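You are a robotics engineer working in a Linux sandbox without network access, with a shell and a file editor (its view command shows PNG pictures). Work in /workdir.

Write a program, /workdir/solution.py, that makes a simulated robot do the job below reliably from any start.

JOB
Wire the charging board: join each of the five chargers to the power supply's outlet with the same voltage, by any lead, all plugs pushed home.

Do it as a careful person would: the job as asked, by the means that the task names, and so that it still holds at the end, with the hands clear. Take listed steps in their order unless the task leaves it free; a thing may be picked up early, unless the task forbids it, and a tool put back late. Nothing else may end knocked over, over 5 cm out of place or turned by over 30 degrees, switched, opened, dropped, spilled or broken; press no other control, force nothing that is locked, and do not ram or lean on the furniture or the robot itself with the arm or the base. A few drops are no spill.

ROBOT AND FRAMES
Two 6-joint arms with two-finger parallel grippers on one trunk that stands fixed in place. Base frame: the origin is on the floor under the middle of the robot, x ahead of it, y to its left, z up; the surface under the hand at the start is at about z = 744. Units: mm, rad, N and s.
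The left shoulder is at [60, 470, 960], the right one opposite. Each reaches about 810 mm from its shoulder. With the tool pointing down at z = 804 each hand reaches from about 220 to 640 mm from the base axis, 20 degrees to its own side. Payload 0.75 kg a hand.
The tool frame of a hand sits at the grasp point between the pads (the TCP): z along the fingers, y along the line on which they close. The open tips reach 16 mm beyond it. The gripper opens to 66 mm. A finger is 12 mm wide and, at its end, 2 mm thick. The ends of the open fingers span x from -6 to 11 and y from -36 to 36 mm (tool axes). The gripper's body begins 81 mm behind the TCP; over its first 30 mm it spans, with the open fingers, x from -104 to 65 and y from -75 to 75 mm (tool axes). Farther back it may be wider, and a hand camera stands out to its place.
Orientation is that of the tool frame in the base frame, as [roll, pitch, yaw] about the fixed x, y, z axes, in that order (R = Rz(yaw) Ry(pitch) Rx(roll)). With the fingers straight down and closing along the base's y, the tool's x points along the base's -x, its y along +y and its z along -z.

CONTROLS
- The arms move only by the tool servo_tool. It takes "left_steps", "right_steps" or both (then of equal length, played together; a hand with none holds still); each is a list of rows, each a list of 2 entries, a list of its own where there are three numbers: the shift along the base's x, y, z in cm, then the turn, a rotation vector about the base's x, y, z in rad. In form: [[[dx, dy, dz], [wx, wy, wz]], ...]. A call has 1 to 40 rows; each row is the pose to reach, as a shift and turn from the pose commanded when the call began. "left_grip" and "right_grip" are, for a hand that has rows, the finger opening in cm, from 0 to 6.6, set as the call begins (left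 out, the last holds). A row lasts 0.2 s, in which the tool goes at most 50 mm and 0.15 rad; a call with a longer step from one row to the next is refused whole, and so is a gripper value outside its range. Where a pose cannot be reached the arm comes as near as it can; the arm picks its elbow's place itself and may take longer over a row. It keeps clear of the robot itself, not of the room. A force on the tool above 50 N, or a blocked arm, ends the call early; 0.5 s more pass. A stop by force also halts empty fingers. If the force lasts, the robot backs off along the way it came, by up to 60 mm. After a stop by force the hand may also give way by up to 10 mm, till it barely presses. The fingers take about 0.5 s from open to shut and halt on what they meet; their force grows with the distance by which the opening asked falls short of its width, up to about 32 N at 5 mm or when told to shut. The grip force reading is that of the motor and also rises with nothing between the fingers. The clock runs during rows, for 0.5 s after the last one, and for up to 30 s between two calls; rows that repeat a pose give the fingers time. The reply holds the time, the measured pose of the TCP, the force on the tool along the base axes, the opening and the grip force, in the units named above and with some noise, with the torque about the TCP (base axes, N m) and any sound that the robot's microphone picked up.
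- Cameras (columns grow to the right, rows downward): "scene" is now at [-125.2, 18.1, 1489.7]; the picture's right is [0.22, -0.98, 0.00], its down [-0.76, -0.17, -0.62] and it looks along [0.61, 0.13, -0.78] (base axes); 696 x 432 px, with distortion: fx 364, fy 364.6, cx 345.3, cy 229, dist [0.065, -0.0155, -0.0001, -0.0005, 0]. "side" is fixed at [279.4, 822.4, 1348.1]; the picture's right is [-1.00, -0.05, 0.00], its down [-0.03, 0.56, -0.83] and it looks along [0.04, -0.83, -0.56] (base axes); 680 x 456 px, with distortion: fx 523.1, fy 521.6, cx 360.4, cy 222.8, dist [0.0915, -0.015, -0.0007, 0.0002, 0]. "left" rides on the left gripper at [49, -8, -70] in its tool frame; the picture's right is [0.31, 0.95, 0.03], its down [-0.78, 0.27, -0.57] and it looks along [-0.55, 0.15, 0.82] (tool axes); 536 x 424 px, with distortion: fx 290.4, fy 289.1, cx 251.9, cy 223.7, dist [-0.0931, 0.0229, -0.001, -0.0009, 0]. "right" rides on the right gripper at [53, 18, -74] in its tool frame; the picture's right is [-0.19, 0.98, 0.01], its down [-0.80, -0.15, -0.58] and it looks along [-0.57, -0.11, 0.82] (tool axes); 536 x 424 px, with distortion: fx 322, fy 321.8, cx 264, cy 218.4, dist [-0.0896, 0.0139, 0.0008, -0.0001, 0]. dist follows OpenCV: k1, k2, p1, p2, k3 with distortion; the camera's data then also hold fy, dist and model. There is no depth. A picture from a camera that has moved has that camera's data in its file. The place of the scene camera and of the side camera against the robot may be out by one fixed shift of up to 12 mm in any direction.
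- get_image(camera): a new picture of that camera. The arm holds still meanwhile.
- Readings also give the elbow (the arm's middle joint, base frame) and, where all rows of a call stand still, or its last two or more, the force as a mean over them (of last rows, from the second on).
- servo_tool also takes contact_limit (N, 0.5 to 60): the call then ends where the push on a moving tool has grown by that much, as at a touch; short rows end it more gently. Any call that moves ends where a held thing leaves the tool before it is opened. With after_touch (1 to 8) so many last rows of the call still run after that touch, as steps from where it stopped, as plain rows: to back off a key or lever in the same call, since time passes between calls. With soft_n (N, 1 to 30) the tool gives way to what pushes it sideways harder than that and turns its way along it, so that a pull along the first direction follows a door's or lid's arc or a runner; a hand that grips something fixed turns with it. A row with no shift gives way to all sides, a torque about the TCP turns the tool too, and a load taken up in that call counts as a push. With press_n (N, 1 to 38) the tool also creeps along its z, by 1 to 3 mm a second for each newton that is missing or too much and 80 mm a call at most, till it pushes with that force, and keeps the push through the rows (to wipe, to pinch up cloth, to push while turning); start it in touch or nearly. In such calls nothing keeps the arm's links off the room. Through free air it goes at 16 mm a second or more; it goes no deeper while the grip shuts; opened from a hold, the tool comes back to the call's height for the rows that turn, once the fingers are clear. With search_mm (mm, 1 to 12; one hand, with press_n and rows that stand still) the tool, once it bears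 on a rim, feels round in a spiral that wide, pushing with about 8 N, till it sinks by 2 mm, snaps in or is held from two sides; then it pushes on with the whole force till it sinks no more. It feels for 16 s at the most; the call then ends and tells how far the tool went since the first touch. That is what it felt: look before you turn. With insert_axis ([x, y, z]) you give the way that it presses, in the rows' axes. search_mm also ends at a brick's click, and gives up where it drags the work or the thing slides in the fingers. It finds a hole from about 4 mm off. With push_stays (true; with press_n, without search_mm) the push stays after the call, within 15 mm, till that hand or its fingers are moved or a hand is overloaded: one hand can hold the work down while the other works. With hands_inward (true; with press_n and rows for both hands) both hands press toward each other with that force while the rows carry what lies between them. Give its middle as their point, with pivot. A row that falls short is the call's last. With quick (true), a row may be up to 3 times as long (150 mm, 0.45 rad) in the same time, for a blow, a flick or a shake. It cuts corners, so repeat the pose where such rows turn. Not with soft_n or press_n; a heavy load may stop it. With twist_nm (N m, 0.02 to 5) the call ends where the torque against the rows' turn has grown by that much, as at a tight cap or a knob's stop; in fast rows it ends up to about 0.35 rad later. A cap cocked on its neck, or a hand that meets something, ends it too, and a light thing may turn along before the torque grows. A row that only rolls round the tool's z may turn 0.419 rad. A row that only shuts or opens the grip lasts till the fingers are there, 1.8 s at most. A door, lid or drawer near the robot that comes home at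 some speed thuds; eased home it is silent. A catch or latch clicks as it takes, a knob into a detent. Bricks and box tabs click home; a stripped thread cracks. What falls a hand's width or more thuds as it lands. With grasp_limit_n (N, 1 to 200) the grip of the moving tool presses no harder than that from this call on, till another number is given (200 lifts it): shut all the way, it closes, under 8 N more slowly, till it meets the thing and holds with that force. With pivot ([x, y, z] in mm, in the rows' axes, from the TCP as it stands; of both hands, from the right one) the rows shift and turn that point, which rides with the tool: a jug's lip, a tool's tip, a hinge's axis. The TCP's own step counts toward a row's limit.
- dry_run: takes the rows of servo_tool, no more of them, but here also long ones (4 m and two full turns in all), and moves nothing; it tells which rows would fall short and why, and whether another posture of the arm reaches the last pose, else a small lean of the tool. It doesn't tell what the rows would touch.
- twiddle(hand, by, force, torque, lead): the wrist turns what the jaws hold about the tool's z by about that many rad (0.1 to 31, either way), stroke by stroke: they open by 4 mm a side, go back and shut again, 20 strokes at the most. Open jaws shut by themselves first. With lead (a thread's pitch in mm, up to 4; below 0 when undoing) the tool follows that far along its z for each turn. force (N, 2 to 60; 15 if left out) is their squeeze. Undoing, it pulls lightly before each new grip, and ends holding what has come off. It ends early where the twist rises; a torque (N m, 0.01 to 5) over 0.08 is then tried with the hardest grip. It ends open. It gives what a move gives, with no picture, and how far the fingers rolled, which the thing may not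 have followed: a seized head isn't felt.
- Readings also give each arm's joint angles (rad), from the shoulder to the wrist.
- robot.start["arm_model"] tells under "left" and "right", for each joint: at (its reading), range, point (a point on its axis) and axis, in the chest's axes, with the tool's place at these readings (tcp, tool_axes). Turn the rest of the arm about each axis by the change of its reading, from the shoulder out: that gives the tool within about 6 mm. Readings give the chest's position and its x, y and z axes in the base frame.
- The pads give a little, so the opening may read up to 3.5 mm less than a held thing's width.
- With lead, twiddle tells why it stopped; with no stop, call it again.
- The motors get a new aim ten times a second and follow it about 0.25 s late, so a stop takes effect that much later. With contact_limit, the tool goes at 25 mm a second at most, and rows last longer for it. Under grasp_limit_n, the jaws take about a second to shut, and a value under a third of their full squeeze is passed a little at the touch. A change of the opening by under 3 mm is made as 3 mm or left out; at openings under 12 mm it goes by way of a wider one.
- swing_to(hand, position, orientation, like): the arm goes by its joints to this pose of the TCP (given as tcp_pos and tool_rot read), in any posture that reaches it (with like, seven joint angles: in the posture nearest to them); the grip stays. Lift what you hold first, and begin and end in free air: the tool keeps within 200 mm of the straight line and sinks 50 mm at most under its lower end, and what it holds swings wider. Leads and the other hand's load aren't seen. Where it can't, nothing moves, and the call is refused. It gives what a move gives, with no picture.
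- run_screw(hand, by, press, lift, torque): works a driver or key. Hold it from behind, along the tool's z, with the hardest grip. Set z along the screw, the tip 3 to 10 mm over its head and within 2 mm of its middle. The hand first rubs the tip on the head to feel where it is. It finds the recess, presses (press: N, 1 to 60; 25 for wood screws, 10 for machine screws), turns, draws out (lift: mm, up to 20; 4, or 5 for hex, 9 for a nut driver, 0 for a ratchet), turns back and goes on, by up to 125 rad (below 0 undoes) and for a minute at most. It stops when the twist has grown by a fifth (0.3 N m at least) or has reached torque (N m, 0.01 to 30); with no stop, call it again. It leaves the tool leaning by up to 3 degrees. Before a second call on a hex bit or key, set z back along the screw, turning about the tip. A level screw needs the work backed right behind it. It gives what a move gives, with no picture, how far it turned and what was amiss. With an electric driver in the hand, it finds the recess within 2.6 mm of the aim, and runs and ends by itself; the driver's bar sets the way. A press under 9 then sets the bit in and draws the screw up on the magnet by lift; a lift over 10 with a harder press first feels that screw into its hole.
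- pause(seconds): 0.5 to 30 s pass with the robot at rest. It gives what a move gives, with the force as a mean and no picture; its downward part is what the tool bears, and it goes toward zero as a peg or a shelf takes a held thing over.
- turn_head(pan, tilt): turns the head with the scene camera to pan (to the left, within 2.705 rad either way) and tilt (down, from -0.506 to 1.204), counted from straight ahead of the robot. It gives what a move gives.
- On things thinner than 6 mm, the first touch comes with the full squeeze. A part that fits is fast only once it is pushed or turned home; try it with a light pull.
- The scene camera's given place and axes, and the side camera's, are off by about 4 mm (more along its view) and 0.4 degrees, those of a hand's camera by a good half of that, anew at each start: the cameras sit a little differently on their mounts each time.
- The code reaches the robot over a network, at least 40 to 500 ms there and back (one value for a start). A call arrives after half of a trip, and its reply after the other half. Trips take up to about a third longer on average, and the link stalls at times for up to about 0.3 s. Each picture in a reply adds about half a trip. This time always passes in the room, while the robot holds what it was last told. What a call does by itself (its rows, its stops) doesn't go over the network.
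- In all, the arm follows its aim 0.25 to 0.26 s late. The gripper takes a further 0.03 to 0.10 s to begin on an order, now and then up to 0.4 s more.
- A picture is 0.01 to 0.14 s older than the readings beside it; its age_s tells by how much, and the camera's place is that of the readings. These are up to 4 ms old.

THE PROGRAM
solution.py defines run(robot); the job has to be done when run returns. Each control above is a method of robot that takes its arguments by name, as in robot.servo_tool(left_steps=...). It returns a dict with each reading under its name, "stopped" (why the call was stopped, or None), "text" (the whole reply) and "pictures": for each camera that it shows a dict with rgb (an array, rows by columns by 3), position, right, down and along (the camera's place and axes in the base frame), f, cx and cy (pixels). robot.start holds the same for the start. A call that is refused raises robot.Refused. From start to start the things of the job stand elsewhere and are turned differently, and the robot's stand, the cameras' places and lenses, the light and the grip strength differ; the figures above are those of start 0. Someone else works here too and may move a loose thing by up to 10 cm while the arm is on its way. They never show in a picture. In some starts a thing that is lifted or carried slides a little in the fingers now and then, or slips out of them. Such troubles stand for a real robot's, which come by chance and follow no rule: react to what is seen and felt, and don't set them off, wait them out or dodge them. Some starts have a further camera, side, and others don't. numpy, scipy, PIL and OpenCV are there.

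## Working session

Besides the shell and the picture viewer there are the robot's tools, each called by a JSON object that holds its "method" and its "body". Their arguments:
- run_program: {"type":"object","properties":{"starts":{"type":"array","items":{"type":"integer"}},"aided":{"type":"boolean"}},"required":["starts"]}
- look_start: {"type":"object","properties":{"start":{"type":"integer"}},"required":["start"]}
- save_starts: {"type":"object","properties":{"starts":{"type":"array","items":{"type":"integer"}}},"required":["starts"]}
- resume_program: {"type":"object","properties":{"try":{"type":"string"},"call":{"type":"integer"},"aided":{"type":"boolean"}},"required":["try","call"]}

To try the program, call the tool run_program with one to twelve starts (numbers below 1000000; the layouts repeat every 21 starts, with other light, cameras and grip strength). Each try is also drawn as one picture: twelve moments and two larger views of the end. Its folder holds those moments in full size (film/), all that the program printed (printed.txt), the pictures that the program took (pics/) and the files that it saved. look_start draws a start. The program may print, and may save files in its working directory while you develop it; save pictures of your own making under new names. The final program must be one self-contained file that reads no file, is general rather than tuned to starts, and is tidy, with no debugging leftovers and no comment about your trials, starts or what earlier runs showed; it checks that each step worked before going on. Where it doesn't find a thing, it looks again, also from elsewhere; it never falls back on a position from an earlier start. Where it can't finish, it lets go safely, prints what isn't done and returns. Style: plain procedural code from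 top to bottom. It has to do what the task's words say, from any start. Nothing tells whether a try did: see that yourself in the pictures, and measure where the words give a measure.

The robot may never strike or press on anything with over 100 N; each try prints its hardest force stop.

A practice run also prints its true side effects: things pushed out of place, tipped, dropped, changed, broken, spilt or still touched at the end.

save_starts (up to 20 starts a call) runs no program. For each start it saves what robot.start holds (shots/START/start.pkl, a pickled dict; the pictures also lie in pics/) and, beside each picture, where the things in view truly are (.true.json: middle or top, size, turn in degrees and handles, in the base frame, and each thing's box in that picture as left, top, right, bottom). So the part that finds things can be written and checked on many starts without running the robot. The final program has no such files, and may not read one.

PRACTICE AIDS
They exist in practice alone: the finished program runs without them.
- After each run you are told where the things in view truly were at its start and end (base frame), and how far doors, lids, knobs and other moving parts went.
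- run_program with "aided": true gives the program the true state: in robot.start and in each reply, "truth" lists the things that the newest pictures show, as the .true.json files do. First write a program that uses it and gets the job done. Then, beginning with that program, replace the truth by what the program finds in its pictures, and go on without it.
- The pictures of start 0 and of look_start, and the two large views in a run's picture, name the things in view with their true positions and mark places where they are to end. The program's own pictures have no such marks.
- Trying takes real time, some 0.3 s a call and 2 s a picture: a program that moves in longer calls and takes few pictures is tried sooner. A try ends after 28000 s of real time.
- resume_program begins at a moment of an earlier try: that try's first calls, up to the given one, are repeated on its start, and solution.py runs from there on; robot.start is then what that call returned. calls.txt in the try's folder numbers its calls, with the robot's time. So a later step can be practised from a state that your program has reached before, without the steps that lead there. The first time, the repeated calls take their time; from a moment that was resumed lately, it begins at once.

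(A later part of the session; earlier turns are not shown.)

```bash
cd /workdir && sed -n 1,420p src/p4.py
```

```text
# ---------------------------------------------------------------- choosing poses

# The hand's outline in the tool frame: a finger's two outer edges (y from its inner face), then
# the rail that it runs on and the cameras. PAD is the point of the pads that takes a plug.
FINGER_EDGES = np.vstack([np.linspace([-1.4, 2.5, 16.3], [-20, 22, -30], 9),
                          np.linspace([8.4, 2.5, 16.3], [17, 22, -30], 9),
                          np.linspace([-24, 27, -40], [-29, 29, -73], 5),
                          np.linspace([28, 27, -40], [28, 29, -73], 5)])
HAND_BODY = np.array([[x, y, -73] for x in (-27, 17) for y in (45, 60, 77)]
                     + [[45, 30, -62], [68, 30, -66], [-100, 22, -93], [-113, 22, -115]])
PAD = np.array([3.5, 0, 10.5])
EMPTY = 0.7
LEANS = (0.4, 0.28, 0.55, 0.7)
ROLLS = (0, 0.15, -0.15, 0.3, -0.3, 0.45, -0.45, 0.6, -0.6)


def box_distance(job, points):
    """How far points are beside the nearest loose box on the table; below 0 over one."""
    level = points[None] * [1, 1, 0] + UP * lying_height(job.board)
    return sample(job.box_distances, plan_pixels(job.plan, level), 99)[0]


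def clearance(job, arm, place, rotation, opening):
    """The least gap from the hand to the board, its plugs, the robot's deck and loose boxes."""
    half = np.vstack([FINGER_EDGES + [0, opening / 2, 0], HAND_BODY])
    points = place + np.vstack([half, half * [1, -1, 1]]) @ rotation.T
    along, up, out = board_coordinates(job.board, points)
    size = job.board[4]
    gaps = [np.maximum(out, up - size * np.where(abs(along) < 110, 51, 39)),
            np.maximum(out - 15, up + 21 * size),
            (points - arm.shoulder - [110, 0, -122])[:, ::2].max(1)]
    gaps += [np.max([abs(along - socket_row(job.board)[socket]) - 7, up - 7, out - 45], 0)
             for socket in job.seated]
    return min(np.min(gaps), 4 + 0.2 * np.maximum(box_distance(job, points), up - 8).min())


def comfort(job, arm, point, rotation, opening):
    """How well the hand can come down to this point with its pads; -inf where it can't."""
    place = point - rotation @ PAD
    reach = min(ease(arm, place + height * UP, rotation) for height in (0, 60))
    gap = clearance(job, arm, place, rotation, opening) if reach > 0 else 0
    return -np.inf if gap < 1 else 2 * min(reach - 0.25, 0) + 0.1 * min(gap - 5, 0)


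def best_approach(job, arm, socket, lean):
    """The merit and the roll of the best way to hold a plug into a socket at this lean."""
    home = on_board(job.board, socket_row(job.board)[socket], 0, BODY_END * job.board[4])
    job = changed(job, seated=set(job.seated) - {socket})

    def merit(roll):
        rotation = hand_rotation(job.board[3], lean, roll)
        beyond = home + 20 * heading(job.board[3]) - rotation @ PAD
        return (comfort(job, arm, home, rotation, 17) - 0.4 * abs(roll)
                if ease(arm, beyond, rotation) > 0 else -np.inf)

    return max((merit(roll), roll) for roll in ROLLS)


def best_grip(job, plug, socket):
    """The arm and pose that take a plug and bring it to the socket; None if there are none.

    Without a socket any grip will do, since the plug is only to be laid elsewhere.
    """
    best, grip = -np.inf, None
    leans, flips = (LEANS, [0]) if socket is not None else (LEANS + (0.1, -0.1, -0.3), [0, np.pi])
    for arm, lean, flip in itertools.product(job.arms, leans, flips):
        onward = 0 if socket is None else best_approach(job, arm, socket, lean)[0]
        for roll in ROLLS[:5 if socket is not None else None]:
            rotation = hand_rotation(plug.yaw + flip, lean + plug.pitch * np.cos(flip), roll)
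            merit = onward - 1.5 * abs(roll) - abs(lean - 0.4) - 0.1 * flip
            if merit > best:
                merit += comfort(job, arm, plug.place, rotation, 19)
            if merit > best:
                best, grip = merit, SimpleNamespace(arm=arm, lean=lean, flip=flip,
                                                    rotation=rotation, merit=merit)
    return grip


def look_pose(job, arm, target, yaw, slant, distance):
    """A pose that shows the target between the open fingers, slanting along and across yaw."""
    best, pose = -np.inf, None
    sight = unit(np.array([8.0, 0, 16]) - arm.mount[0])
    wanted = unit(turn(UP * yaw) @ [*slant, -1])
    swings = np.arange(-5, 6) * 0.55
    for swing, lean, roll in itertools.product(swings, (-0.3, -0.1, 0.1, 0.3), ROLLS):
        rotation = hand_rotation(yaw + swing, lean, roll)
        place = target - rotation @ (sight * distance + arm.mount[0])
        merit = -np.linalg.norm(rotation @ sight - wanted) - 0.15 * abs(swing)
        if (merit > best and ease(arm, place, rotation) > 0.03
                and clearance(job, arm, place, rotation, 66) > 8):
            best, pose = merit, (place, rotation)
    return pose


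# ---------------------------------------------------------------- looking for plugs

def travel(robot, job, arm, place, rotation, grip=None):
    """Go to a pose by way of a height that clears the board, with the other hand out of the way."""
    for other in job.arms:
        if other is not arm:
            park(robot, other)
    height = job.board[2] + 85
    rise(robot, arm, height)
    if place[2] < height - 10:
        move(robot, arm, np.r_[place[:2], height], rotation, grip)
        move(robot, arm, place, rotation, step=12)
    else:
        move(robot, arm, place, rotation, grip)


def overview(robot, job):
    """Draw a new plan of the whole table from the head's picture."""
    for arm in job.arms:
        park(robot, arm)
    board, camera = job.board, scene_view(robot)
    camera.place += job.scene_shift
    middle = on_board(board, -40, lying_height(board) - board[2], 140)
    job.plan = plan_view(board, camera, np.ones(camera.rgb.shape[:2]), middle, (210, 460), 2.0)
    job.box_distances = 2 * (ndimage.distance_transform_edt(~job.plan.boxes)
                             - ndimage.distance_transform_edt(job.plan.boxes))
    keep('scene', view=camera, board=board, seated=dict(job.seated))  # dev


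def hand_plan(robot, job, arm, pose, middle, half_size, pitch):
    travel(robot, job, arm, *pose, grip=66)
    view = hand_view(robot, arm)
    DEV.views.append(view)  # dev
    return plan_view(job.board, view, finger_mask(view), middle, (half_size,) * 2, pitch)


def sweep_table(robot, job, leads):
    """Look for plugs with the hand cameras, all over the table."""
    plugs, board = [], job.board
    for along, out in itertools.product((230, 70, -90, -270), (80, 210)):
        target = on_board(board, along, lying_height(board) - board[2], out)
        arm = job.arms[int(target[1] < 0)]
        pose = look_pose(job, arm, target, board[3], (0.3, 0), 270)
        plan = pose and hand_plan(robot, job, arm, pose, target, 150, 1.0)
        if plan:
            plugs += [plug for lead in leads for plug in spot_shapes(plan, lead, PLUG_ZONES)[:2]
                      if fit_plug(board, [plan], plug).score > 0.4]
    return plugs


def close_views(robot, job, arm, thing):
    """Plan views of a plug or a stretch of cable, from either side."""
    plans = []
    DEV.views = []  # dev
    for slant in (0.25, -0.25):
        target = thing.place - 32 * heading(thing.yaw)
        pose = look_pose(job, arm, target, thing.yaw, (0.3, slant), 185)
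        plans.append(pose and hand_plan(robot, job, arm, pose, thing.place, 100, 0.5))
    return [plan for plan in plans if plan]


def measure_plug(job, plans, plug):
    """The plug that close views show at about this one's place; None where there is none."""
    near = [next((other for other in spot_shapes(plan, plug.lead, PLUG_ZONES)
                  if np.linalg.norm(other.place - plug.place) < 45), plug) for plan in plans]
    best = max((fit_plug(job.board, plans, other) for other in near),
               key=lambda fit: fit.score, default=None)
    keep('look', views=DEV.views, plug=plug, board=job.board, fit=best)  # dev
    if best: note('fit', best.score, 'moved', best.place - plug.place, 'dyaw', wrapped(best.yaw - plug.yaw), 'pitch', best.pitch)  # dev
    return best if best and best.score > 0.35 else None


def spot_cable(job, lead, anchor):
    """Free stretches of a lead's cable well away from its plugged end, heading away from it."""
    plan = job.plan
    distance = np.linalg.norm(plan.points - anchor, axis=2)
    weights = (ramp(distance, 60, 300) ** 0.5 * ramp(distance, 360, 280)
               * ramp(free_space(job.board, plan, lead), 4, 14) * ramp(job.box_distances, 20, 40))
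    stretches = spot_shapes(plan, lead, CABLE_ZONES, 2 * weights)
    for stretch in stretches:
        stretch.yaw += np.pi * (heading(stretch.yaw) @ (stretch.place - anchor) < 0)
    return stretches


# ---------------------------------------------------------------- handling a plug

def choose_hold(job, plans, plug, socket):
    """Where and how to take a lead: by its plug for the socket, else so as to lay it out anew."""
    holds = trace_lead(job.board, plans, plug)
    for hold in holds:
        hold.room = finger_room(plans, hold)
        fumbles = sum(np.linalg.norm(hold.place - place) < 7 for place in job.fumbles[plug.lead])
        hold.merit = 0.4 * min(*hold.room, 7) - 0.015 * abs(hold.behind - 1) - 2 * fumbles
    holds.sort(key=lambda hold: -hold.merit)
    for hold in holds:
        if hold.half > CABLE_HALF and hold.merit > 0.9 and abs(plug.pitch) < 0.3:
            hold.grip, hold.direct = best_grip(job, hold, socket), True
            if hold.grip:
                return hold
    for hold in holds:
        hold.grip, hold.direct = best_grip(job, hold, None), False
    return max((hold for hold in holds if hold.grip), key=lambda hold: hold.merit + hold.grip.merit,
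               default=None)


def holding(arm, hold):
    """Whether the opening fits the hold; with no cable beside it, a plug may be held edgewise."""
    widest = 2.8 * hold.half if hold.half > CABLE_HALF and hold.room.min() > 5 else 2 * hold.half
    return max(2 * hold.half - 4.5, EMPTY) < arm.opening < widest + 0.7


def let_go(robot, arm, opening):
    """Open the fingers a little and draw them out lengthwise."""
    set_grip(robot, arm, opening)
    place, rotation = true_pose(arm)
    move(robot, arm, place - 45 * rotation[:, 2], rotation, step=10)


def take_hold(robot, job, plug, hold):
    """Close the fingers on a hold and note in it how the plug sits. Returns how wide they were."""
    arm, rotation = hold.grip.arm, hold.grip.rotation
    gaps = np.clip(hold.room - 3, 2.5, 4.5)
    middle = hold.place + (gaps[1] - gaps[0]) / 2 * heading(hold.yaw + np.pi / 2)
    opening = max(2 * hold.half + gaps.sum(), 12)
    upward = unit(UP - rotation[2, 1] * rotation[:, 1])
    travel(robot, job, arm, middle + 95 * upward - rotation @ PAD, rotation, opening)
    for height, tries, step in ((24, 1, 12), (16, 5, 4), (-1, 1, 4)):
        settle(robot, arm, middle + height * upward, rotation, PAD, 0.3 * gaps.min(), tries,
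               step=step)
    place, facing = true_pose(arm)  # dev
    note('down', facing.T @ (middle - place) - PAD, arm.force); keep('down', view=hand_view(robot, arm), hold=hold)  # dev
    set_grip(robot, arm, 0)
    place, facing = true_pose(arm)
    # Fingertips and a plug that seem close to the table are most likely on it.
    hover = (place + FINGER[1:3] @ facing.T)[:, 2].min() - table_height(job.board)
    higher = 0.25 + 0.6 * min(hover, 3) - np.clip(plug.place[2] - lying_height(job.board), -2, 2)
    hold.centre = facing.T @ (plug.place + higher * UP - place) * [1, 0, 1]
    hold.axis = unit(facing.T @ (heading(plug.yaw) + np.tan(plug.pitch) * UP) * [1, 0, 1])
    hold.tip = hold.centre + PIN_END * job.board[4] * hold.axis
    note('closed', arm.opening, hold.centre, 'hover', hover, 'lateral', (facing.T @ (middle - place))[1])  # dev
    return opening


def lift(robot, job, hold):
    """Draw the held lead back from under whatever lies on it, and up; tells whether it came."""
    arm, rotation = hold.grip.arm, hold.grip.rotation
    place = true_pose(arm)[0]
    upward = unit(UP - rotation[2, 1] * rotation[:, 1])
    back = (10 if hold.direct else 30) * heading(hold.yaw)
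    if clearance(job, arm, place + 8 * upward - back, rotation, arm.opening) < 2:
        back = 0
    return all(carry(robot, arm, place + height * upward - back, rotation) for height in (8, 60))


def carry_over(robot, job, arm, place, rotation):
    """Take a held lead to a pose; unless that is close by, at a height that clears the board."""
    here, facing = true_pose(arm)
    way = [(place, rotation)]
    if np.linalg.norm((place - here)[:2]) > 45 or abs(rotation - facing).max() > 0.1:
        height = job.board[2] + 70
        way = [(np.r_[here[:2], max(here[2], height)], facing),
               (np.r_[place[:2], height], rotation)] + way
    return all(carry(robot, arm, *pose) for pose in way)


def free_spot(job, plug, hold, socket):
    """The hand's pose for laying a plug on bare table from where it can be taken to its socket."""
    board, plan, arm = job.board, job.plan, hold.grip.arm
    space = free_space(board, plan, plug.lead)
    along, out = (v.ravel() for v in grid((-290, 280, 15.0), (55, 240, 15.0)))
    places = on_board(board, along, lying_height(board) - board[2], out)
    moved = np.linalg.norm(places - plug.place, axis=1)
    merit = -abs(moved - 50) / 120
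    for seat in (seat for seat, lead in job.seated.items() if lead == plug.lead):
        merit -= np.maximum(np.hypot(along - socket_row(board)[seat], out - 40) - 330, 0) / 15
    options = []
    for swing in (0, 0.5, -0.5, 1.0, -1.0, 1.6, -1.6):
        line = places[:, None] + np.outer([-25, -10, 5, 20], heading(plug.yaw + swing))
        bare = np.minimum(sample(space, plan_pixels(plan, line)).min(1), 28) / 12
        options += zip(merit + bare - 0.5 * abs(swing), itertools.repeat(swing), places)
    for purpose, least in ((socket, -0.35), (socket, -0.8), (None, -0.7)):
        for _, swing, place in sorted(options, key=lambda option: -option[0])[:1500]:
            point = place + turn(UP * swing) @ (hold.place - plug.place) * [1, 1, 0]
            rotation = hand_rotation(hold.yaw + swing + hold.grip.flip, hold.grip.lean)
            if comfort(job, arm, point, rotation, 24) > -0.4:
                laid = changed(plug, place=place, yaw=plug.yaw + swing, pitch=0.0)
                grip = best_grip(job, laid, purpose)
                if grip and grip.merit > least:
                    note('lay at', np.int32(board_coordinates(board, place))[::2], swing)  # dev
                    return point - rotation @ PAD, rotation
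    return None


def lay_down(robot, job, hold, spot):
    """Lay the held lead on a spot, or else back where it was; tells whether it got to the spot."""
    arm = hold.grip.arm

    def lower(place, rotation):
        above = carry_over(robot, job, arm, place + 20 * UP, rotation)
        if above:
            move(robot, arm, place + 2 * UP, rotation, step=4)
        return above

    moved = spot is not None and lower(*spot)
    if not moved:
        note('BACK')  # dev
        job.tugged |= set(job.seated)
        lower(hold.place - hold.grip.rotation @ PAD, hold.grip.rotation)
    let_go(robot, arm, max(arm.opening + 10, 20))
    return moved


def take_cable(robot, job, lead, anchor):
    """Take hold of a lead's cable somewhere beyond its plugged end; None if that fails."""
    for stretch in spot_cable(job, lead, anchor)[:3]:
        grip = best_grip(job, stretch, None)
        plans = grip and close_views(robot, job, grip.arm, stretch)
        if not plans:
            continue
        hold = fit_cable(plans, stretch)
        hold.room, hold.grip = finger_room(plans, hold), best_grip(job, hold, None)
        note('cable', np.int32(board_coordinates(job.board, hold.place))[::2], hold.score, hold.room); keep('cable', views=DEV.views, hold=hold)  # dev
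        if hold.score > 0.2 and hold.room.min() > 2 and hold.grip:
            opening = take_hold(robot, job, hold, hold)
            if holding(hold.grip.arm, hold):
                return hold
            let_go(robot, hold.grip.arm, opening)
    return None


def pulled_spot(job, hold, anchor):
    """The hand's pose for laying a cable well back from its hold, slack toward the plugged end."""
    reach, beyond = hold.place - anchor, hold.place + 60 * heading(hold.yaw)
    best, spot = -np.inf, None
    for swing, share in itertools.product(np.arange(-2, 2.1, 0.1), (0.87, 0.7, 0.5)):
        point = anchor + share * turn(UP * swing) @ reach
        rotation = hand_rotation(hold.yaw + hold.grip.flip + swing / 3, hold.grip.lean)
        along, _, out = board_coordinates(job.board, point)
        merit = out / 3 - abs(np.linalg.norm(point - beyond) - 260)
        if (merit > best and abs(along) < 290 and 65 < out < 230
                and comfort(job, hold.grip.arm, point, rotation, 24) > -0.4):
            best, spot = merit, (point + 8 * UP - rotation @ PAD, rotation)
    return spot


def pull_out(robot, job, lead):
    """Pull a half-plugged lead by its cable, to bring its free plug out of hiding."""
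    board, seat = job.board, next(seat for seat in job.seated if job.seated[seat] == lead)
    anchor = on_board(board, socket_row(board)[seat], lying_height(board) - board[2], 35)
    hold = take_cable(robot, job, lead, anchor)
    if hold:
        job.tugged |= set(job.seated)
        came = lift(robot, job, hold)
        if came and not on_table(board, hold.place + 130 * heading(hold.yaw)):
            # A plug that hangs over the edge comes up only when the cable is raised high.
            high = anchor + (30 + 0.7 * np.linalg.norm(hold.place - anchor)) * UP
            came = carry(robot, hold.grip.arm, high - hold.grip.rotation @ PAD, hold.grip.rotation)
            keep('high', view=scene_view(robot))  # dev
        lay_down(robot, job, hold, pulled_spot(job, hold, anchor) if came else None)


def push_home(robot, job, hold, rotation, forces):
    """Push the held plug straight ahead, harder and harder; tells whether it snapped home."""
    arm, inward = hold.grip.arm, heading(job.board[3])

    def tip():
        place, facing = true_pose(arm)
        return np.array(board_coordinates(job.board, place + facing @ hold.tip))

    def push(line, force):
        place = on_board(job.board, *line, min(tip()[2], 0) - 1) - rotation @ hold.tip
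        return press(robot, arm, place, rotation, force * inward)

    line, snapped = tip()[:2], False
    for force in forces:
        reply = push(line, force)
        note('push', force, tip() - [min(socket_row(job.board), key=lambda a: abs(a - line[0])), 0, 0], arm.opening, arm.force)  # dev
        depth, astray = -tip()[2], np.linalg.norm(tip()[:2] - line)
        snapped = "snap" in reply["text"] and depth > 4
        overloaded = arm.stopped and "blocked" not in arm.stopped
        if snapped or overloaded or astray > 5 or depth > 16 or (force >= 16 and depth < 1.5):
            break
        if force <= 8 and depth > 1.5:
            line = tip()[:2]
    if snapped:
        # The snap comes just short of the end of the plug's way.
        push(line, np.clip(force + 6, 24, 36))
        note('more', -tip()[2] - depth)  # dev
    press(robot, arm, *true_pose(arm), 3 * inward)
    return snapped


def plug_in(robot, job, hold, socket):
    """Bring the held plug to a socket and push it home; tells whether that worked."""
    arm, board, inward = hold.grip.arm, job.board, heading(job.board[3])
    rotation = hand_rotation(board[3], np.arcsin(hold.axis[2]),
                             best_approach(job, arm, socket, hold.grip.lean)[1])
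    for up in (0.3, 2.5, -2.5):
        mouth = on_board(board, socket_row(board)[socket], up)
        if not (carry_over(robot, job, arm, mouth - 17 * inward - rotation @ hold.tip, rotation)
                and holding(arm, hold)):
            break
        for out, tries in ((12, 1), (7, 1), (3, 3)):
            settle(robot, arm, mouth - out * inward, rotation, hold.tip, 1.3, tries, step=3)
        note('front', where(job, arm, hold.tip) - [socket_row(board)[socket], 0, 0], arm.opening, arm.force); keep('front', view=hand_view(robot, arm), hold=hold)  # dev
        if push_home(robot, job, hold, rotation, range(4, 41, 4)):
            let_go(robot, arm, 17 * board[4])
            return True
        keep('failed', view=hand_view(robot, arm), hold=hold); note('FAILED')  # dev
        move(robot, arm, true_pose(arm)[0] - 25 * inward, rotation, step=4)
    return False


def check_seat(robot, job, socket):
    """Look at a plug in its socket and, in doubt, push it again; tells whether it is there."""
    board, along = job.board, socket_row(job.board)[socket]
    _, arm, lean, roll = max(((merit - abs(lean - 0.4), arm, lean, roll)
                              for arm, lean in itertools.product(job.arms, LEANS)
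                              for merit, roll in [best_approach(job, arm, socket, lean)]),
                             key=lambda way: way[0])
    pose = look_pose(job, arm, on_board(board, along, 0, 10), board[3], (0.55, 0), 175)
    gap = None
    if pose:
        travel(robot, job, arm, *pose, grip=66)
        view = hand_view(robot, arm)
        keep('check', view=view, socket=socket, job=SimpleNamespace(board=board, seated=dict(job.seated), labels=job.labels))  # dev
```

```bash
cd /workdir && sed -n '421,$p' src/p4.py; cat mkf.sh mkd.sh
```

```text
        gap = seat_gap(job, view, socket)
    if gap is not None and gap < 2.25 and socket not in job.tugged:
        return True
    job.tugged.discard(socket)
    plug = SimpleNamespace(place=on_board(board, along, 0, BODY_END * board[4] + (gap or 0)),
                           yaw=board[3], pitch=0.0)
    hold = changed(plug, place=plug.place - 2 * heading(board[3]), half=PLUG_HALF * board[4],
                   room=np.full(2, 12),
                   grip=SimpleNamespace(arm=arm, rotation=hand_rotation(board[3], lean, roll)))
    opening = take_hold(robot, job, plug, hold)
    there = arm.opening > hold.half
    if there:
        push_home(robot, job, hold, hold.grip.rotation, (12, 20, 26, 32))
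    let_go(robot, arm, opening)
    return there


# ---------------------------------------------------------------- the job

# The turns that the job may take, and the vain ones after which a lead is pulled by its cable.
MOST_TURNS, PATIENCE = 45, 4


def plugging_order(pairs):
    """The sockets in an order that keeps finished leads from hanging over plugs still to be taken.

    Four leads have their left ends cleared away first. The last begins at the right, which draws
    its free end in from the table's edge.
    """
    lefts, rights = zip(*sorted(sorted(pair) for pair in pairs))
    return [*lefts[3::-1], *rights, lefts[4]]


def open_sockets(job, lead):
    """The sockets that this lead's next plug may go to, in order; none if both its plugs are in."""
    own = [pair for pair in job.pairs if lead in map(job.seated.get, pair)]
    bare = [pair for pair in job.pairs if not any(map(job.seated.get, pair))]
    return sorted((socket for pair in own or bare for socket in pair if socket not in job.seated),
                  key=plugging_order(job.pairs).index)


def socket_for(job, plug):
    """The socket for a plug; a lead's first plug keeps to its side, lest the other swing wide."""
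    side = min if board_coordinates(job.board, plug.place)[0] > -25 else max
    return max(open_sockets(job, plug.lead), key=lambda socket: socket in map(side, job.pairs))


def choose_plug(job, plugs):
    """The plug to go for next, and whether it is in its turn and has not been missed before."""
    best, choice = -np.inf, (None, False)
    row = socket_row(job.board)
    waiting = [socket for socket in plugging_order(job.pairs) if socket not in job.seated]
    for plug in plugs:
        along, _, out = board_coordinates(job.board, plug.place)
        seats = [row[seat] for seat, lead in job.seated.items() if lead == plug.lead]
        if (any(not 55 < np.hypot(along - seat, out) < 500 for seat in seats)
                or box_distance(job, plug.place[None])[0] < -6):
            continue
        misses = sum(np.linalg.norm(place - plug.place) < 20 for place in job.misses[plug.lead])
        rival = max(other.score for other in plugs if other.lead == plug.lead)
        socket = socket_for(job, plug)
        merit = (4 * min(plug.score / rival, 0.75) + 2 * min(plug.score, 0.5) - 1.5 * misses
                 - 0.7 * len(job.fumbles[plug.lead]) - 2.5 * waiting.index(socket) ** 0.25
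                 - ramp(-along, 360, 420))
        if not seats:
            merit -= out / 250 + abs(along - row[socket]) / 400
        if merit > best:
            best, choice = merit, (plug, socket == waiting[0] and not misses)
    return choice


def move_plug(robot, job, plug, hold, socket):
    """Take a lead by a hold and plug it in, or else lay it out better; tells whether it moved."""
    arm, opening = hold.grip.arm, take_hold(robot, job, plug, hold)
    if not holding(arm, hold):
        let_go(robot, arm, opening)
        return False
    if not lift(robot, job, hold):
        return lay_down(robot, job, hold, None)
    keep('held', view=hand_view(robot, arm), hold=hold) if not hold.direct else 0  # dev
    if hold.direct and hold.centre[2] < FINGERTIP[2] and plug_in(robot, job, hold, socket):
        job.seated[socket] = plug.lead
        note('SEATED', socket)  # dev
        return True
    return arm.opening < EMPTY or lay_down(robot, job, hold, free_spot(job, plug, hold, socket))


def handle_plug(robot, job, spotted):
    """Look closely at a spotted plug and go for it; note it where that comes to nothing."""
    socket = socket_for(job, spotted)
    note('---- PLUG', spotted.lead, 'to', socket, np.int32(board_coordinates(job.board, spotted.place))[::2], 'yaw', wrapped(spotted.yaw), 'score', spotted.score)  # dev
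    grip = best_grip(job, spotted, socket)
    arm = grip.arm if grip else job.arms[int(spotted.place[1] < 0)]
    plans = close_views(robot, job, arm, spotted)
    plug = measure_plug(job, plans, spotted)
    hold = plug and choose_hold(job, plans, plug, socket)
    if hold: note('hold', hold.grip.arm.name[0], 'direct' * hold.direct, 'behind', hold.behind, 'room', hold.room, 'roll', np.arcsin(hold.grip.rotation[2, 1]), 'flip' * bool(hold.grip.flip), 'm', hold.grip.merit)  # dev
    if not hold:
        job.misses[spotted.lead].append(spotted.place)
    elif move_plug(robot, job, plug, hold, socket):
        job.misses[plug.lead], job.fumbles[plug.lead] = [], []
    else:
        job.fumbles[plug.lead].append(hold.place)


def take_turn(robot, job, leads):
    """Look at the table afresh and get on with one of these leads."""
    overview(robot, job)
    for lead in leads:
        if lead in job.seated.values() and len(job.misses[lead] + job.fumbles[lead]) >= PATIENCE:
            note('---- PLUG pull', lead)  # dev
            job.misses[lead], job.fumbles[lead] = [], []
            pull_out(robot, job, lead)
            return
    plugs = [plug for lead in leads for plug in spot_shapes(job.plan, lead, PLUG_ZONES)[:4]]
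    plug, sure = choose_plug(job, plugs)
    if not sure or len(job.misses[plug.lead]) >= 2:
        note('sweep')  # dev
        plug, _ = choose_plug(job, plugs + sweep_table(robot, job, leads))
    if plug:
        handle_plug(robot, job, plug)
    else:
        for lead in set(leads) & set(job.seated.values()):
            pull_out(robot, job, lead)


def wire_board(robot, job):
    """Plug in one plug after the other, and check them all at the end."""
    spotted = spot_board(scene_view(robot), job.board[2])
    job.scene_shift = np.zeros(3) if spotted is None else job.board[:3] - spotted[:3]
    note('board', job.board[:5], 'shift', job.scene_shift, [len(v.marks) for v in job.views]); keep('cal', job=slim(job))  # dev
    for _ in range(MOST_TURNS):
        leads = [lead for lead in LEADS if open_sockets(job, lead)]
        if not leads:
            break
        take_turn(robot, job, leads)
        if len(job.seated) == len(BOX_OF_SOCKET):
            job.seated = {socket: lead for socket, lead in sorted(job.seated.items())
                          if check_seat(robot, job, socket)}
    overview(robot, job)  # dev


def run(robot):
    job = SimpleNamespace(arms=[new_arm(robot, "left", 1), new_arm(robot, "right", -1)],
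                          pairs=[], seated={}, tugged=set(), misses={lead: [] for lead in LEADS},
                          fumbles={lead: [] for lead in LEADS})
    try:
        for arm in job.arms:
            park(robot, arm)
        job.first_board = find_board(robot)
        if job.first_board is not None and measure_board(robot, job):
            wire_board(robot, job)
        else:
            print("The board and its labels could not be made out.")
    except robot.Refused as refusal:
        note(traceback.format_exc())  # dev
        print(f"The robot refused a move: {refusal}")
        for arm in (arm for arm in job.arms if not arm.parked):
            let_go(robot, arm, max(arm.opening, 20))
    for arm in job.arms:
        park(robot, arm)
    joined = [charger for charger, outlet in job.pairs if {charger, outlet} <= set(job.seated)]
    for charger, colour in zip(CHARGERS, CHARGER_COLOURS):
        if charger not in joined:
            print(f"Not done: the {colour} charger is not joined to its outlet.")
#!/bin/bash
cd /workdir; python3 - <<'P'
parts=[''.join(l for l in open(f'src/p{k}.py') if not l.rstrip().endswith('# dev')).strip('\n') for k in (1,2,3,4)]
open('solution.py','w').write('\n\n\n'.join(parts)+'\n')
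P
python3 -m py_compile solution.py; wc -l solution.py; grep -n 'DEV\|note(\|keep(' solution.py
./mk.sh src/p1.py src/p2.py src/p3.py src/p4.py src/devt.py src/dev.py
```

```bash
cd /workdir && cat src/p2.py
```

```text
# ---------------------------------------------------------------- the board

# The board's make at size 1: six boxes in a row, of which the third is the supply. It only
# guides the search. The board's pose, the boxes' size and places, and the labels are measured.
BOX_PLACES = np.array([252, 161, 0, -151, -226.6, -302.4])
BOX_HALF_WIDTHS = [28, 28, 94, 28, 28, 28]
BOX_COLOURS = np.array([[1, 0.78, 0.12], [0.48, 0.65, 0.38], [0.33, 0.36, 0.4], [1.2, 1.2, 1.15],
                        [0.18, 0.38, 0.7], [0.9, 0.22, 0.2]])
WOOD_COLOUR = [0.85, 0.65, 0.42]
BOX_OF_SOCKET = np.array([0, 1, 2, 2, 2, 2, 2, 3, 4, 5])
SOCKET_IN_BOX = 37.4 * np.array([0, 0, 2, 1, 0, -1, -2, 0, 0, 0])
CHARGERS, OUTLETS = [0, 1, 7, 8, 9], [2, 3, 4, 5, 6]
CHARGER_COLOURS = ["yellow", "green", "white", "blue", "red"]
SOCKET_HEIGHT, LABEL_RISE, ROUGH_TABLE = 35.0, 19.6, 742.0

# A board is x, y, z and yaw of the supply's middle outlet, the size, and each box's shift.
BOARD_SPREAD = np.array([15, 12, 8, 0.02, 0.04] + [1.0] * 6)


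def on_board(board, along, up=0.0, out=0.0):
    along, up, out = (v[..., None] for v in np.broadcast_arrays(along, up, out))
    return board[:3] + along * heading(board[3] + np.pi / 2) + up * UP - out * heading(board[3])


def board_coordinates(board, points):
    offset = points - board[:3]
    return offset @ heading(board[3] + np.pi / 2), offset @ UP, -offset @ heading(board[3])


def socket_row(board):
    return (BOX_PLACES + board[5:])[BOX_OF_SOCKET] + SOCKET_IN_BOX * board[4]


def scene_view(robot):
    return camera_from(robot.get_image(camera="scene")["pictures"]["scene"])


def spot_board(camera, height):
    """Find the board in a scene picture, given its sockets' height; None if it isn't seen."""
    x, y = grid((200, 800, 4.0), (-700, 700, 4.0))
    above = colours_at(camera, np.stack([x, y, x * 0 + height + 20], -1))
    table = np.median(above[(x > 280) & (x < 420) & (abs(y) < 200)], 0) + 1
    hue, saturation, value = cv2.split(cv2.cvtColor(above / table, cv2.COLOR_RGB2HSV))
    blobs = {}
    for box, middle, width, least in ((0, 48, 14, 0.5), (1, 105, 40, 0.18), (4, 214, 22, 0.4),
                                      (5, 2, 16, 0.45)):
        match = (abs((hue - middle + 180) % 360 - 180) < width) & (saturation > least)
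        blobs[box] = np.sqrt(abs(cv2.blur(np.float32(match & (value > 0.3)), (14, 24))))
    yaws = np.radians(np.arange(-25, 26))
    votes = np.array([sum(ndimage.shift(blob, -heading(yaw + np.pi / 2)[:2] * BOX_PLACES[box] / 4,
                                        order=0) for box, blob in blobs.items()) for yaw in yaws])
    k, row, column = np.unravel_index(votes.argmax(), votes.shape)

    def board_at(v):
        return np.r_[v[0], v[1], height, v[2], 1.03, np.zeros(6)]

    up, along = grid((32, -34, -1.5), (300, -350, -1.5))
    front = np.zeros(up.shape + (3,), np.float32) + np.float32(WOOD_COLOUR)
    for place, half, colour in zip(BOX_PLACES, BOX_HALF_WIDTHS, BOX_COLOURS):
        front[(abs(along - place) < half * 1.03) & (up > -18.5)] = colour
    for place in socket_row(board_at(np.zeros(3))):
        front[(abs(along - place) < 16.5) & (abs(up - 20) < 8.5)] = 1.0
    front = cv2.GaussianBlur(front, (0, 0), 1.3)
    front = unit((front - front.mean((0, 1))).ravel())

    def likeness(v):
        seen = colours_at(camera, on_board(board_at(v), along, up)) / table
        seen = (seen - seen.mean((0, 1))).ravel()
        return seen @ front / (np.linalg.norm(seen) + 1e-6)

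    rough = max((np.array([x[row, column] + back, y[row, column], yaws[k] + skew])
                 for back in range(-70, 1, 5) for skew in (-0.03, 0, 0.03)), key=likeness)
    best, score = climb(likeness, rough, np.array([4, 4, 0.015]))
    return board_at(best) if score > 0.5 else None


def find_board(robot):
    """Look for the board with the head, and leave the head turned to the work."""
    for pan, tilt in ((0, 0.95), (0.35, 0.85), (-0.35, 0.85), (0, 0.7)):
        robot.turn_head(pan=pan, tilt=tilt)
        board = spot_board(scene_view(robot), ROUGH_TABLE + SOCKET_HEIGHT)
        if board is not None:
            return board
    return None


def hole_contrast(grey, pitch):
    """How much darker a socket-sized disc is than its ring: on average, and on the worst side."""
    down, right = grid(*[(-5, 5.01, pitch)] * 2)
    radius, angle = np.hypot(down, right), np.arctan2(down, right)
    disc = np.clip((2.7 - radius) / pitch + 0.5, 0, 1) * (0.3 + radius / 2.7)
    ring = np.exp(-((radius - 3.45) / 0.35) ** 2)
    arcs = [ring * (np.cos(angle - k * np.pi / 3) > 0.8) for k in range(6)]
    steps = [cv2.filter2D(np.log(grey + 12), -1, arc / arc.sum() - disc / disc.sum())
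             for arc in arcs]
    return np.mean(steps, 0), np.min(steps, 0)


def rough_marks(view, board, doubt):
    """Spot holes with writing over them, and tell by their spacing which sockets they are."""
    up, along = grid((90, -70, -0.5), (330, -380, -0.5))
    points = on_board(board, along, up)
    grey = colours_at(view, points).mean(2)
    paper = cv2.morphologyEx(grey, cv2.MORPH_CLOSE, np.ones((11, 11)))
    ink = (paper - grey) / (paper + 40)
    writing = 2 * (cv2.blur(ink, (45, 23)) - cv2.blur(ink, (45, 47)))
    writing = np.roll(cv2.dilate(writing, np.ones((9, 1))), 40, 0)
    mean, worst = hole_contrast(grey, 0.5)
    score = np.clip(writing / 0.15, 0, 1) * np.tanh(np.maximum(worst, 0) / 0.1)
    score *= np.linalg.norm(points - view.place, axis=-1) < 340
    tops = (score * mean == ndimage.maximum_filter(score * mean, 45)) & (score > 0.15)
    spots, weights = along[tops] + 1j * up[tops], np.sqrt(score[tops])
    row, best, marks = socket_row(board), 1.5, []
    for a, b in itertools.permutations(range(len(spots)), 2):
        for first, second in itertools.combinations(range(len(row)), 2):
            stretch = (spots[a] - spots[b]) / (row[first] - row[second])
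            if abs(stretch - 1) > 0.25:
                continue
            misses = abs((spots[a] + stretch * (row - row[first]))[:, None] - spots)
            fits = weights * np.maximum(1 - (misses / 7) ** 2, 0)
            total = (fits.max(1).sum() - abs(stretch - 1) ** 2 / 0.06
                     - abs(spots[a] + spots[b] - row[first] - row[second]) ** 2 / (4 * doubt) ** 2)
            if total > best:
                best = total
                marks = [(k, 0, project(view, points[tops][fits[k].argmax()]))
                         for k in range(len(row)) if fits[k].max() > 0.25]
    return marks


def face_patch(view, board, socket):
    """The face round a socket at four cells a mm of size 1: coordinates, points and colours."""
    up, along = grid((36, -12, -0.25), (24, -24, -0.25))
    points = on_board(board, socket_row(board)[socket] + along * board[4], up * board[4])
    return up, along, points, colours_at(view, points)


def find_hole(view, board, socket, doubt):
    """Where the picture shows a socket's hole on the face; None if it doesn't."""
    up, along, points, colours = face_patch(view, board, socket)
    mean, worst = hole_contrast(colours.mean(2), 0.25)
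    likely = (np.hypot(up, along) < doubt) & (worst > 0.04) & (worst > 0.4 * mean)
    if not likely.any():
        return None
    i, j = np.unravel_index((mean * likely).argmax(), mean.shape)
    down, right = peak(mean[i - 1:i + 2, j]) - 1, peak(mean[i, j - 1:j + 2]) - 1
    if np.isnan(down + right):
        return None
    return (points[i, j] + down * (points[1, 0] - points[0, 0])
            + right * (points[0, 1] - points[0, 0]))


def find_label(view, board, socket):
    """Where the picture shows the middle of a socket's label; None without its four edges."""
    up, along, _, colours = face_patch(view, board, socket)
    up = up - LABEL_RISE
    white = cv2.GaussianBlur(colours.min(2), (0, 0), 1.5)
    white /= np.percentile(white[(abs(up) < 8) & (abs(along) < 15)], 90) + 10
    middle = []
    for image, across, beside, half, span in ((white.T, along[0], up[:, 0], 16, 4.5),
                                              (white, up[:, 0], along[0], 8.5, 11)):
        slope = np.median(np.gradient(image, axis=0)[:, abs(beside) < span], axis=1)
        edges = []
        for side in (1, -1):
            near = abs(across - side * half) < 2.5
            if (side * slope[near]).max() < 0.02:
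                return None
            edges.append(across[near][0] - 0.25 * peak(side * slope[near]))
        if not abs(edges[0] - edges[1] - 2 * half) < 1.3:
            return None
        middle.append(np.mean(edges) * board[4])
    return on_board(board, socket_row(board)[socket] + middle[0], LABEL_RISE * board[4] + middle[1])


def exact_marks(view, board):
    """Pixels of the holes (kind 0) and labels (kind 1) that lie close to where they should."""
    marks, free = [], cv2.erode(finger_mask(view), np.ones((11, 11)), borderValue=0)
    for socket, place in enumerate(on_board(board, socket_row(board))):
        sight = place - view.place
        if np.linalg.norm(sight) > 320 or unit(sight) @ heading(board[3]) < 0.45:
            continue
        found = find_hole(view, board, socket, 3.5), find_label(view, board, socket)
        for kind, point in enumerate(found):
            if point is not None and sample(free, project(view, point[None, None]))[0, 0] > 0.9:
                marks.append((socket, kind, project(view, point)))
    return marks


def mark_misses(view, board, error):
    sockets, kinds, pixels = (np.array(column) for column in zip(*view.marks))
    points = on_board(board, socket_row(board)[sockets], LABEL_RISE * board[4] * kinds,
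                      -0.2 * kinds)
    return (project(placed(view, error), points) - pixels).ravel()


def adjust(job):
    """Fit the board and both arms' errors to all the marks that the hand cameras have seen."""
    size, each = len(BOARD_SPREAD), len(ARM_SPREAD)
    spread = np.r_[BOARD_SPREAD, ARM_SPREAD, ARM_SPREAD]
    prior = np.r_[job.first_board, np.zeros(2 * each)]
    state = np.concatenate([job.board] + [arm.error for arm in job.arms])
    for sweep in range(4):
        normal, slope = np.eye(len(state)), (state - prior) / spread
        for view in (view for view in job.views if view.marks):
            used = np.r_[:size, np.arange(each) + size + each * (view.arm is job.arms[1])]
            trials = state[used] + np.vstack([0 * used, np.diag(spread[used]) * 1e-3])
            misses = np.array([mark_misses(view, v[:size], v[size:]) for v in trials])
            miss, jacobian = misses[0], (misses[1:] - misses[0]).T / 1e-3
            shake = jacobian[:, size:size + 6] / ARM_SPREAD[:6] * 0.0012
            noise = np.full(len(miss), view.noise ** 2)
            weight = np.linalg.inv(np.diag(noise) + shake @ shake.T)
            if sweep > 1:
                weight = np.linalg.inv(np.diag(noise + (noise * (weight @ miss)) ** 2)
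                                       + shake @ shake.T)
            normal[np.ix_(used, used)] += jacobian.T @ weight @ jacobian
            slope[used] += jacobian.T @ weight @ miss
        state = state - spread * np.linalg.solve(normal, slope)
    job.board, job.arms[0].error, job.arms[1].error = np.split(state, [size, size + each])


def survey_pose(job, arm, along, distance):
    """A pose that shows this part of the row past the fingertips, unlike the earlier ones."""
    target = on_board(job.board, along, 12.0)
    earlier = [view.joints for view in job.views if view.arm is arm]
    best, pose = -np.inf, None
    for yaw, lean, roll in itertools.product((-0.45, -0.2, 0, 0.25), (0.5, 0.65, 0.8),
                                             (-0.55, -0.3, 0, 0.25)):
        rotation = hand_rotation(job.board[3] + yaw * arm.side, lean, roll * arm.side)
        place = target - rotation @ (np.array([-0.27, 0, 0.96]) * distance + arm.mount[0])
        if ease(arm, place, rotation) < 0.1 or place[2] < job.board[2] + 65:
            continue
        joints = joints_for(arm, place, rotation)
        novelty = min((np.linalg.norm((joints - q) * [2, 1, 1, 1, 2, 1]) for q in earlier),
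                      default=0)
        merit = novelty - 1.2 * abs(yaw) - 0.8 * abs(roll) + lean
        if merit > best:
            best, pose = merit, (place, rotation)
    return pose


def survey(robot, job, arm, stations):
    """Look along the board with one hand, to measure both the board and that arm's errors."""
    for along, distance in stations:
        pose = survey_pose(job, arm, along, distance)
        if pose is None:
            continue
        if arm.parked:
            move(robot, arm, pose[0] + 50 * UP, pose[1], grip=66, step=36)
        move(robot, arm, *pose, grip=66)
        view = hand_view(robot, arm)
        known = sum(len(other.marks) for other in job.views if other.arm is arm)
        view.marks, view.noise = rough_marks(view, job.board, 10 if known > 12 else 22), 1.0
        job.views.append(view)
        adjust(job)
        view.marks, view.noise = exact_marks(placed(view), job.board), 0.15
        adjust(job)
    park(robot, arm)


def label_picture(job, socket):
    """The writing on a socket's label, from the picture that shows all of it largest."""
    up, along = grid((7.5, -7.6, -0.25), (14.5, -14.6, -0.25))
    board, size = job.board, job.board[4]
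    points = on_board(board, socket_row(board)[socket] + along * size, (LABEL_RISE + up) * size)
    best, writing = 200, None
    for view in (view for view in job.views if len(view.marks) > 2):
        miss = np.median(mark_misses(view, board, view.arm.error).reshape(-1, 2), 0)
        pixels = project(placed(view), points) - miss
        area = cv2.contourArea(np.float32(pixels[[0, 0, -1, -1], [0, -1, -1, 0]]))
        if area > best and sample(finger_mask(view), pixels).min() > 0.5:
            best, writing = area, cv2.GaussianBlur(sample(view.rgb, pixels).mean(2), (0, 0), 2)
    return writing


def pair_sockets(labels):
    """Pair each charger with the outlet whose label shows the same voltage."""
    likeness = np.array([[cv2.matchTemplate(labels[charger], labels[outlet][4:-4, 5:-5],
                                            cv2.TM_CCOEFF_NORMED).max()
                          for outlet in OUTLETS] for charger in CHARGERS])
    return [(CHARGERS[a], OUTLETS[b]) for a, b in enumerate(likeness.argmax(1))
            if likeness[:, b].argmax() == a and likeness[a, b] > 0.85]


def measure_board(robot, job):
    """Survey the board from both hands until every label is read; tells whether that worked."""
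    left, right = job.arms
    for shift in (0, 25, -25):
        job.views, job.board = [], job.first_board
        for arm in job.arms:
            arm.error, arm.mount = np.zeros(len(ARM_SPREAD)), arm.told_mount
        for arm, places in ((left, (110, 60, 215, 190, 120, 40, 0, -60, -150)),
                            (right, (-110, -60, -255, -215, -130, -40, 0, 60, 140))):
            distances = (220, 195, 170, 185, 160, 170, 160, 175, 175)
            survey(robot, job, arm, zip(np.add(places, shift), distances))
            views = [view for view in job.views if view.arm is arm]
            if views:
                find_mount(arm, views)
                adjust(job)
        for view in job.views:
            view.marks = exact_marks(placed(view), job.board)
        adjust(job)
        job.labels = [label_picture(job, socket) for socket in range(len(BOX_OF_SOCKET))]
        good = [sum(len(view.marks) > 3 and view.arm is arm for view in job.views)
                for arm in job.arms]
        if min(good) >= 3 and all(label is not None for label in job.labels):
            job.pairs = pair_sockets(job.labels)
            if len(job.pairs) == len(CHARGERS):
                return True
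    return False
```

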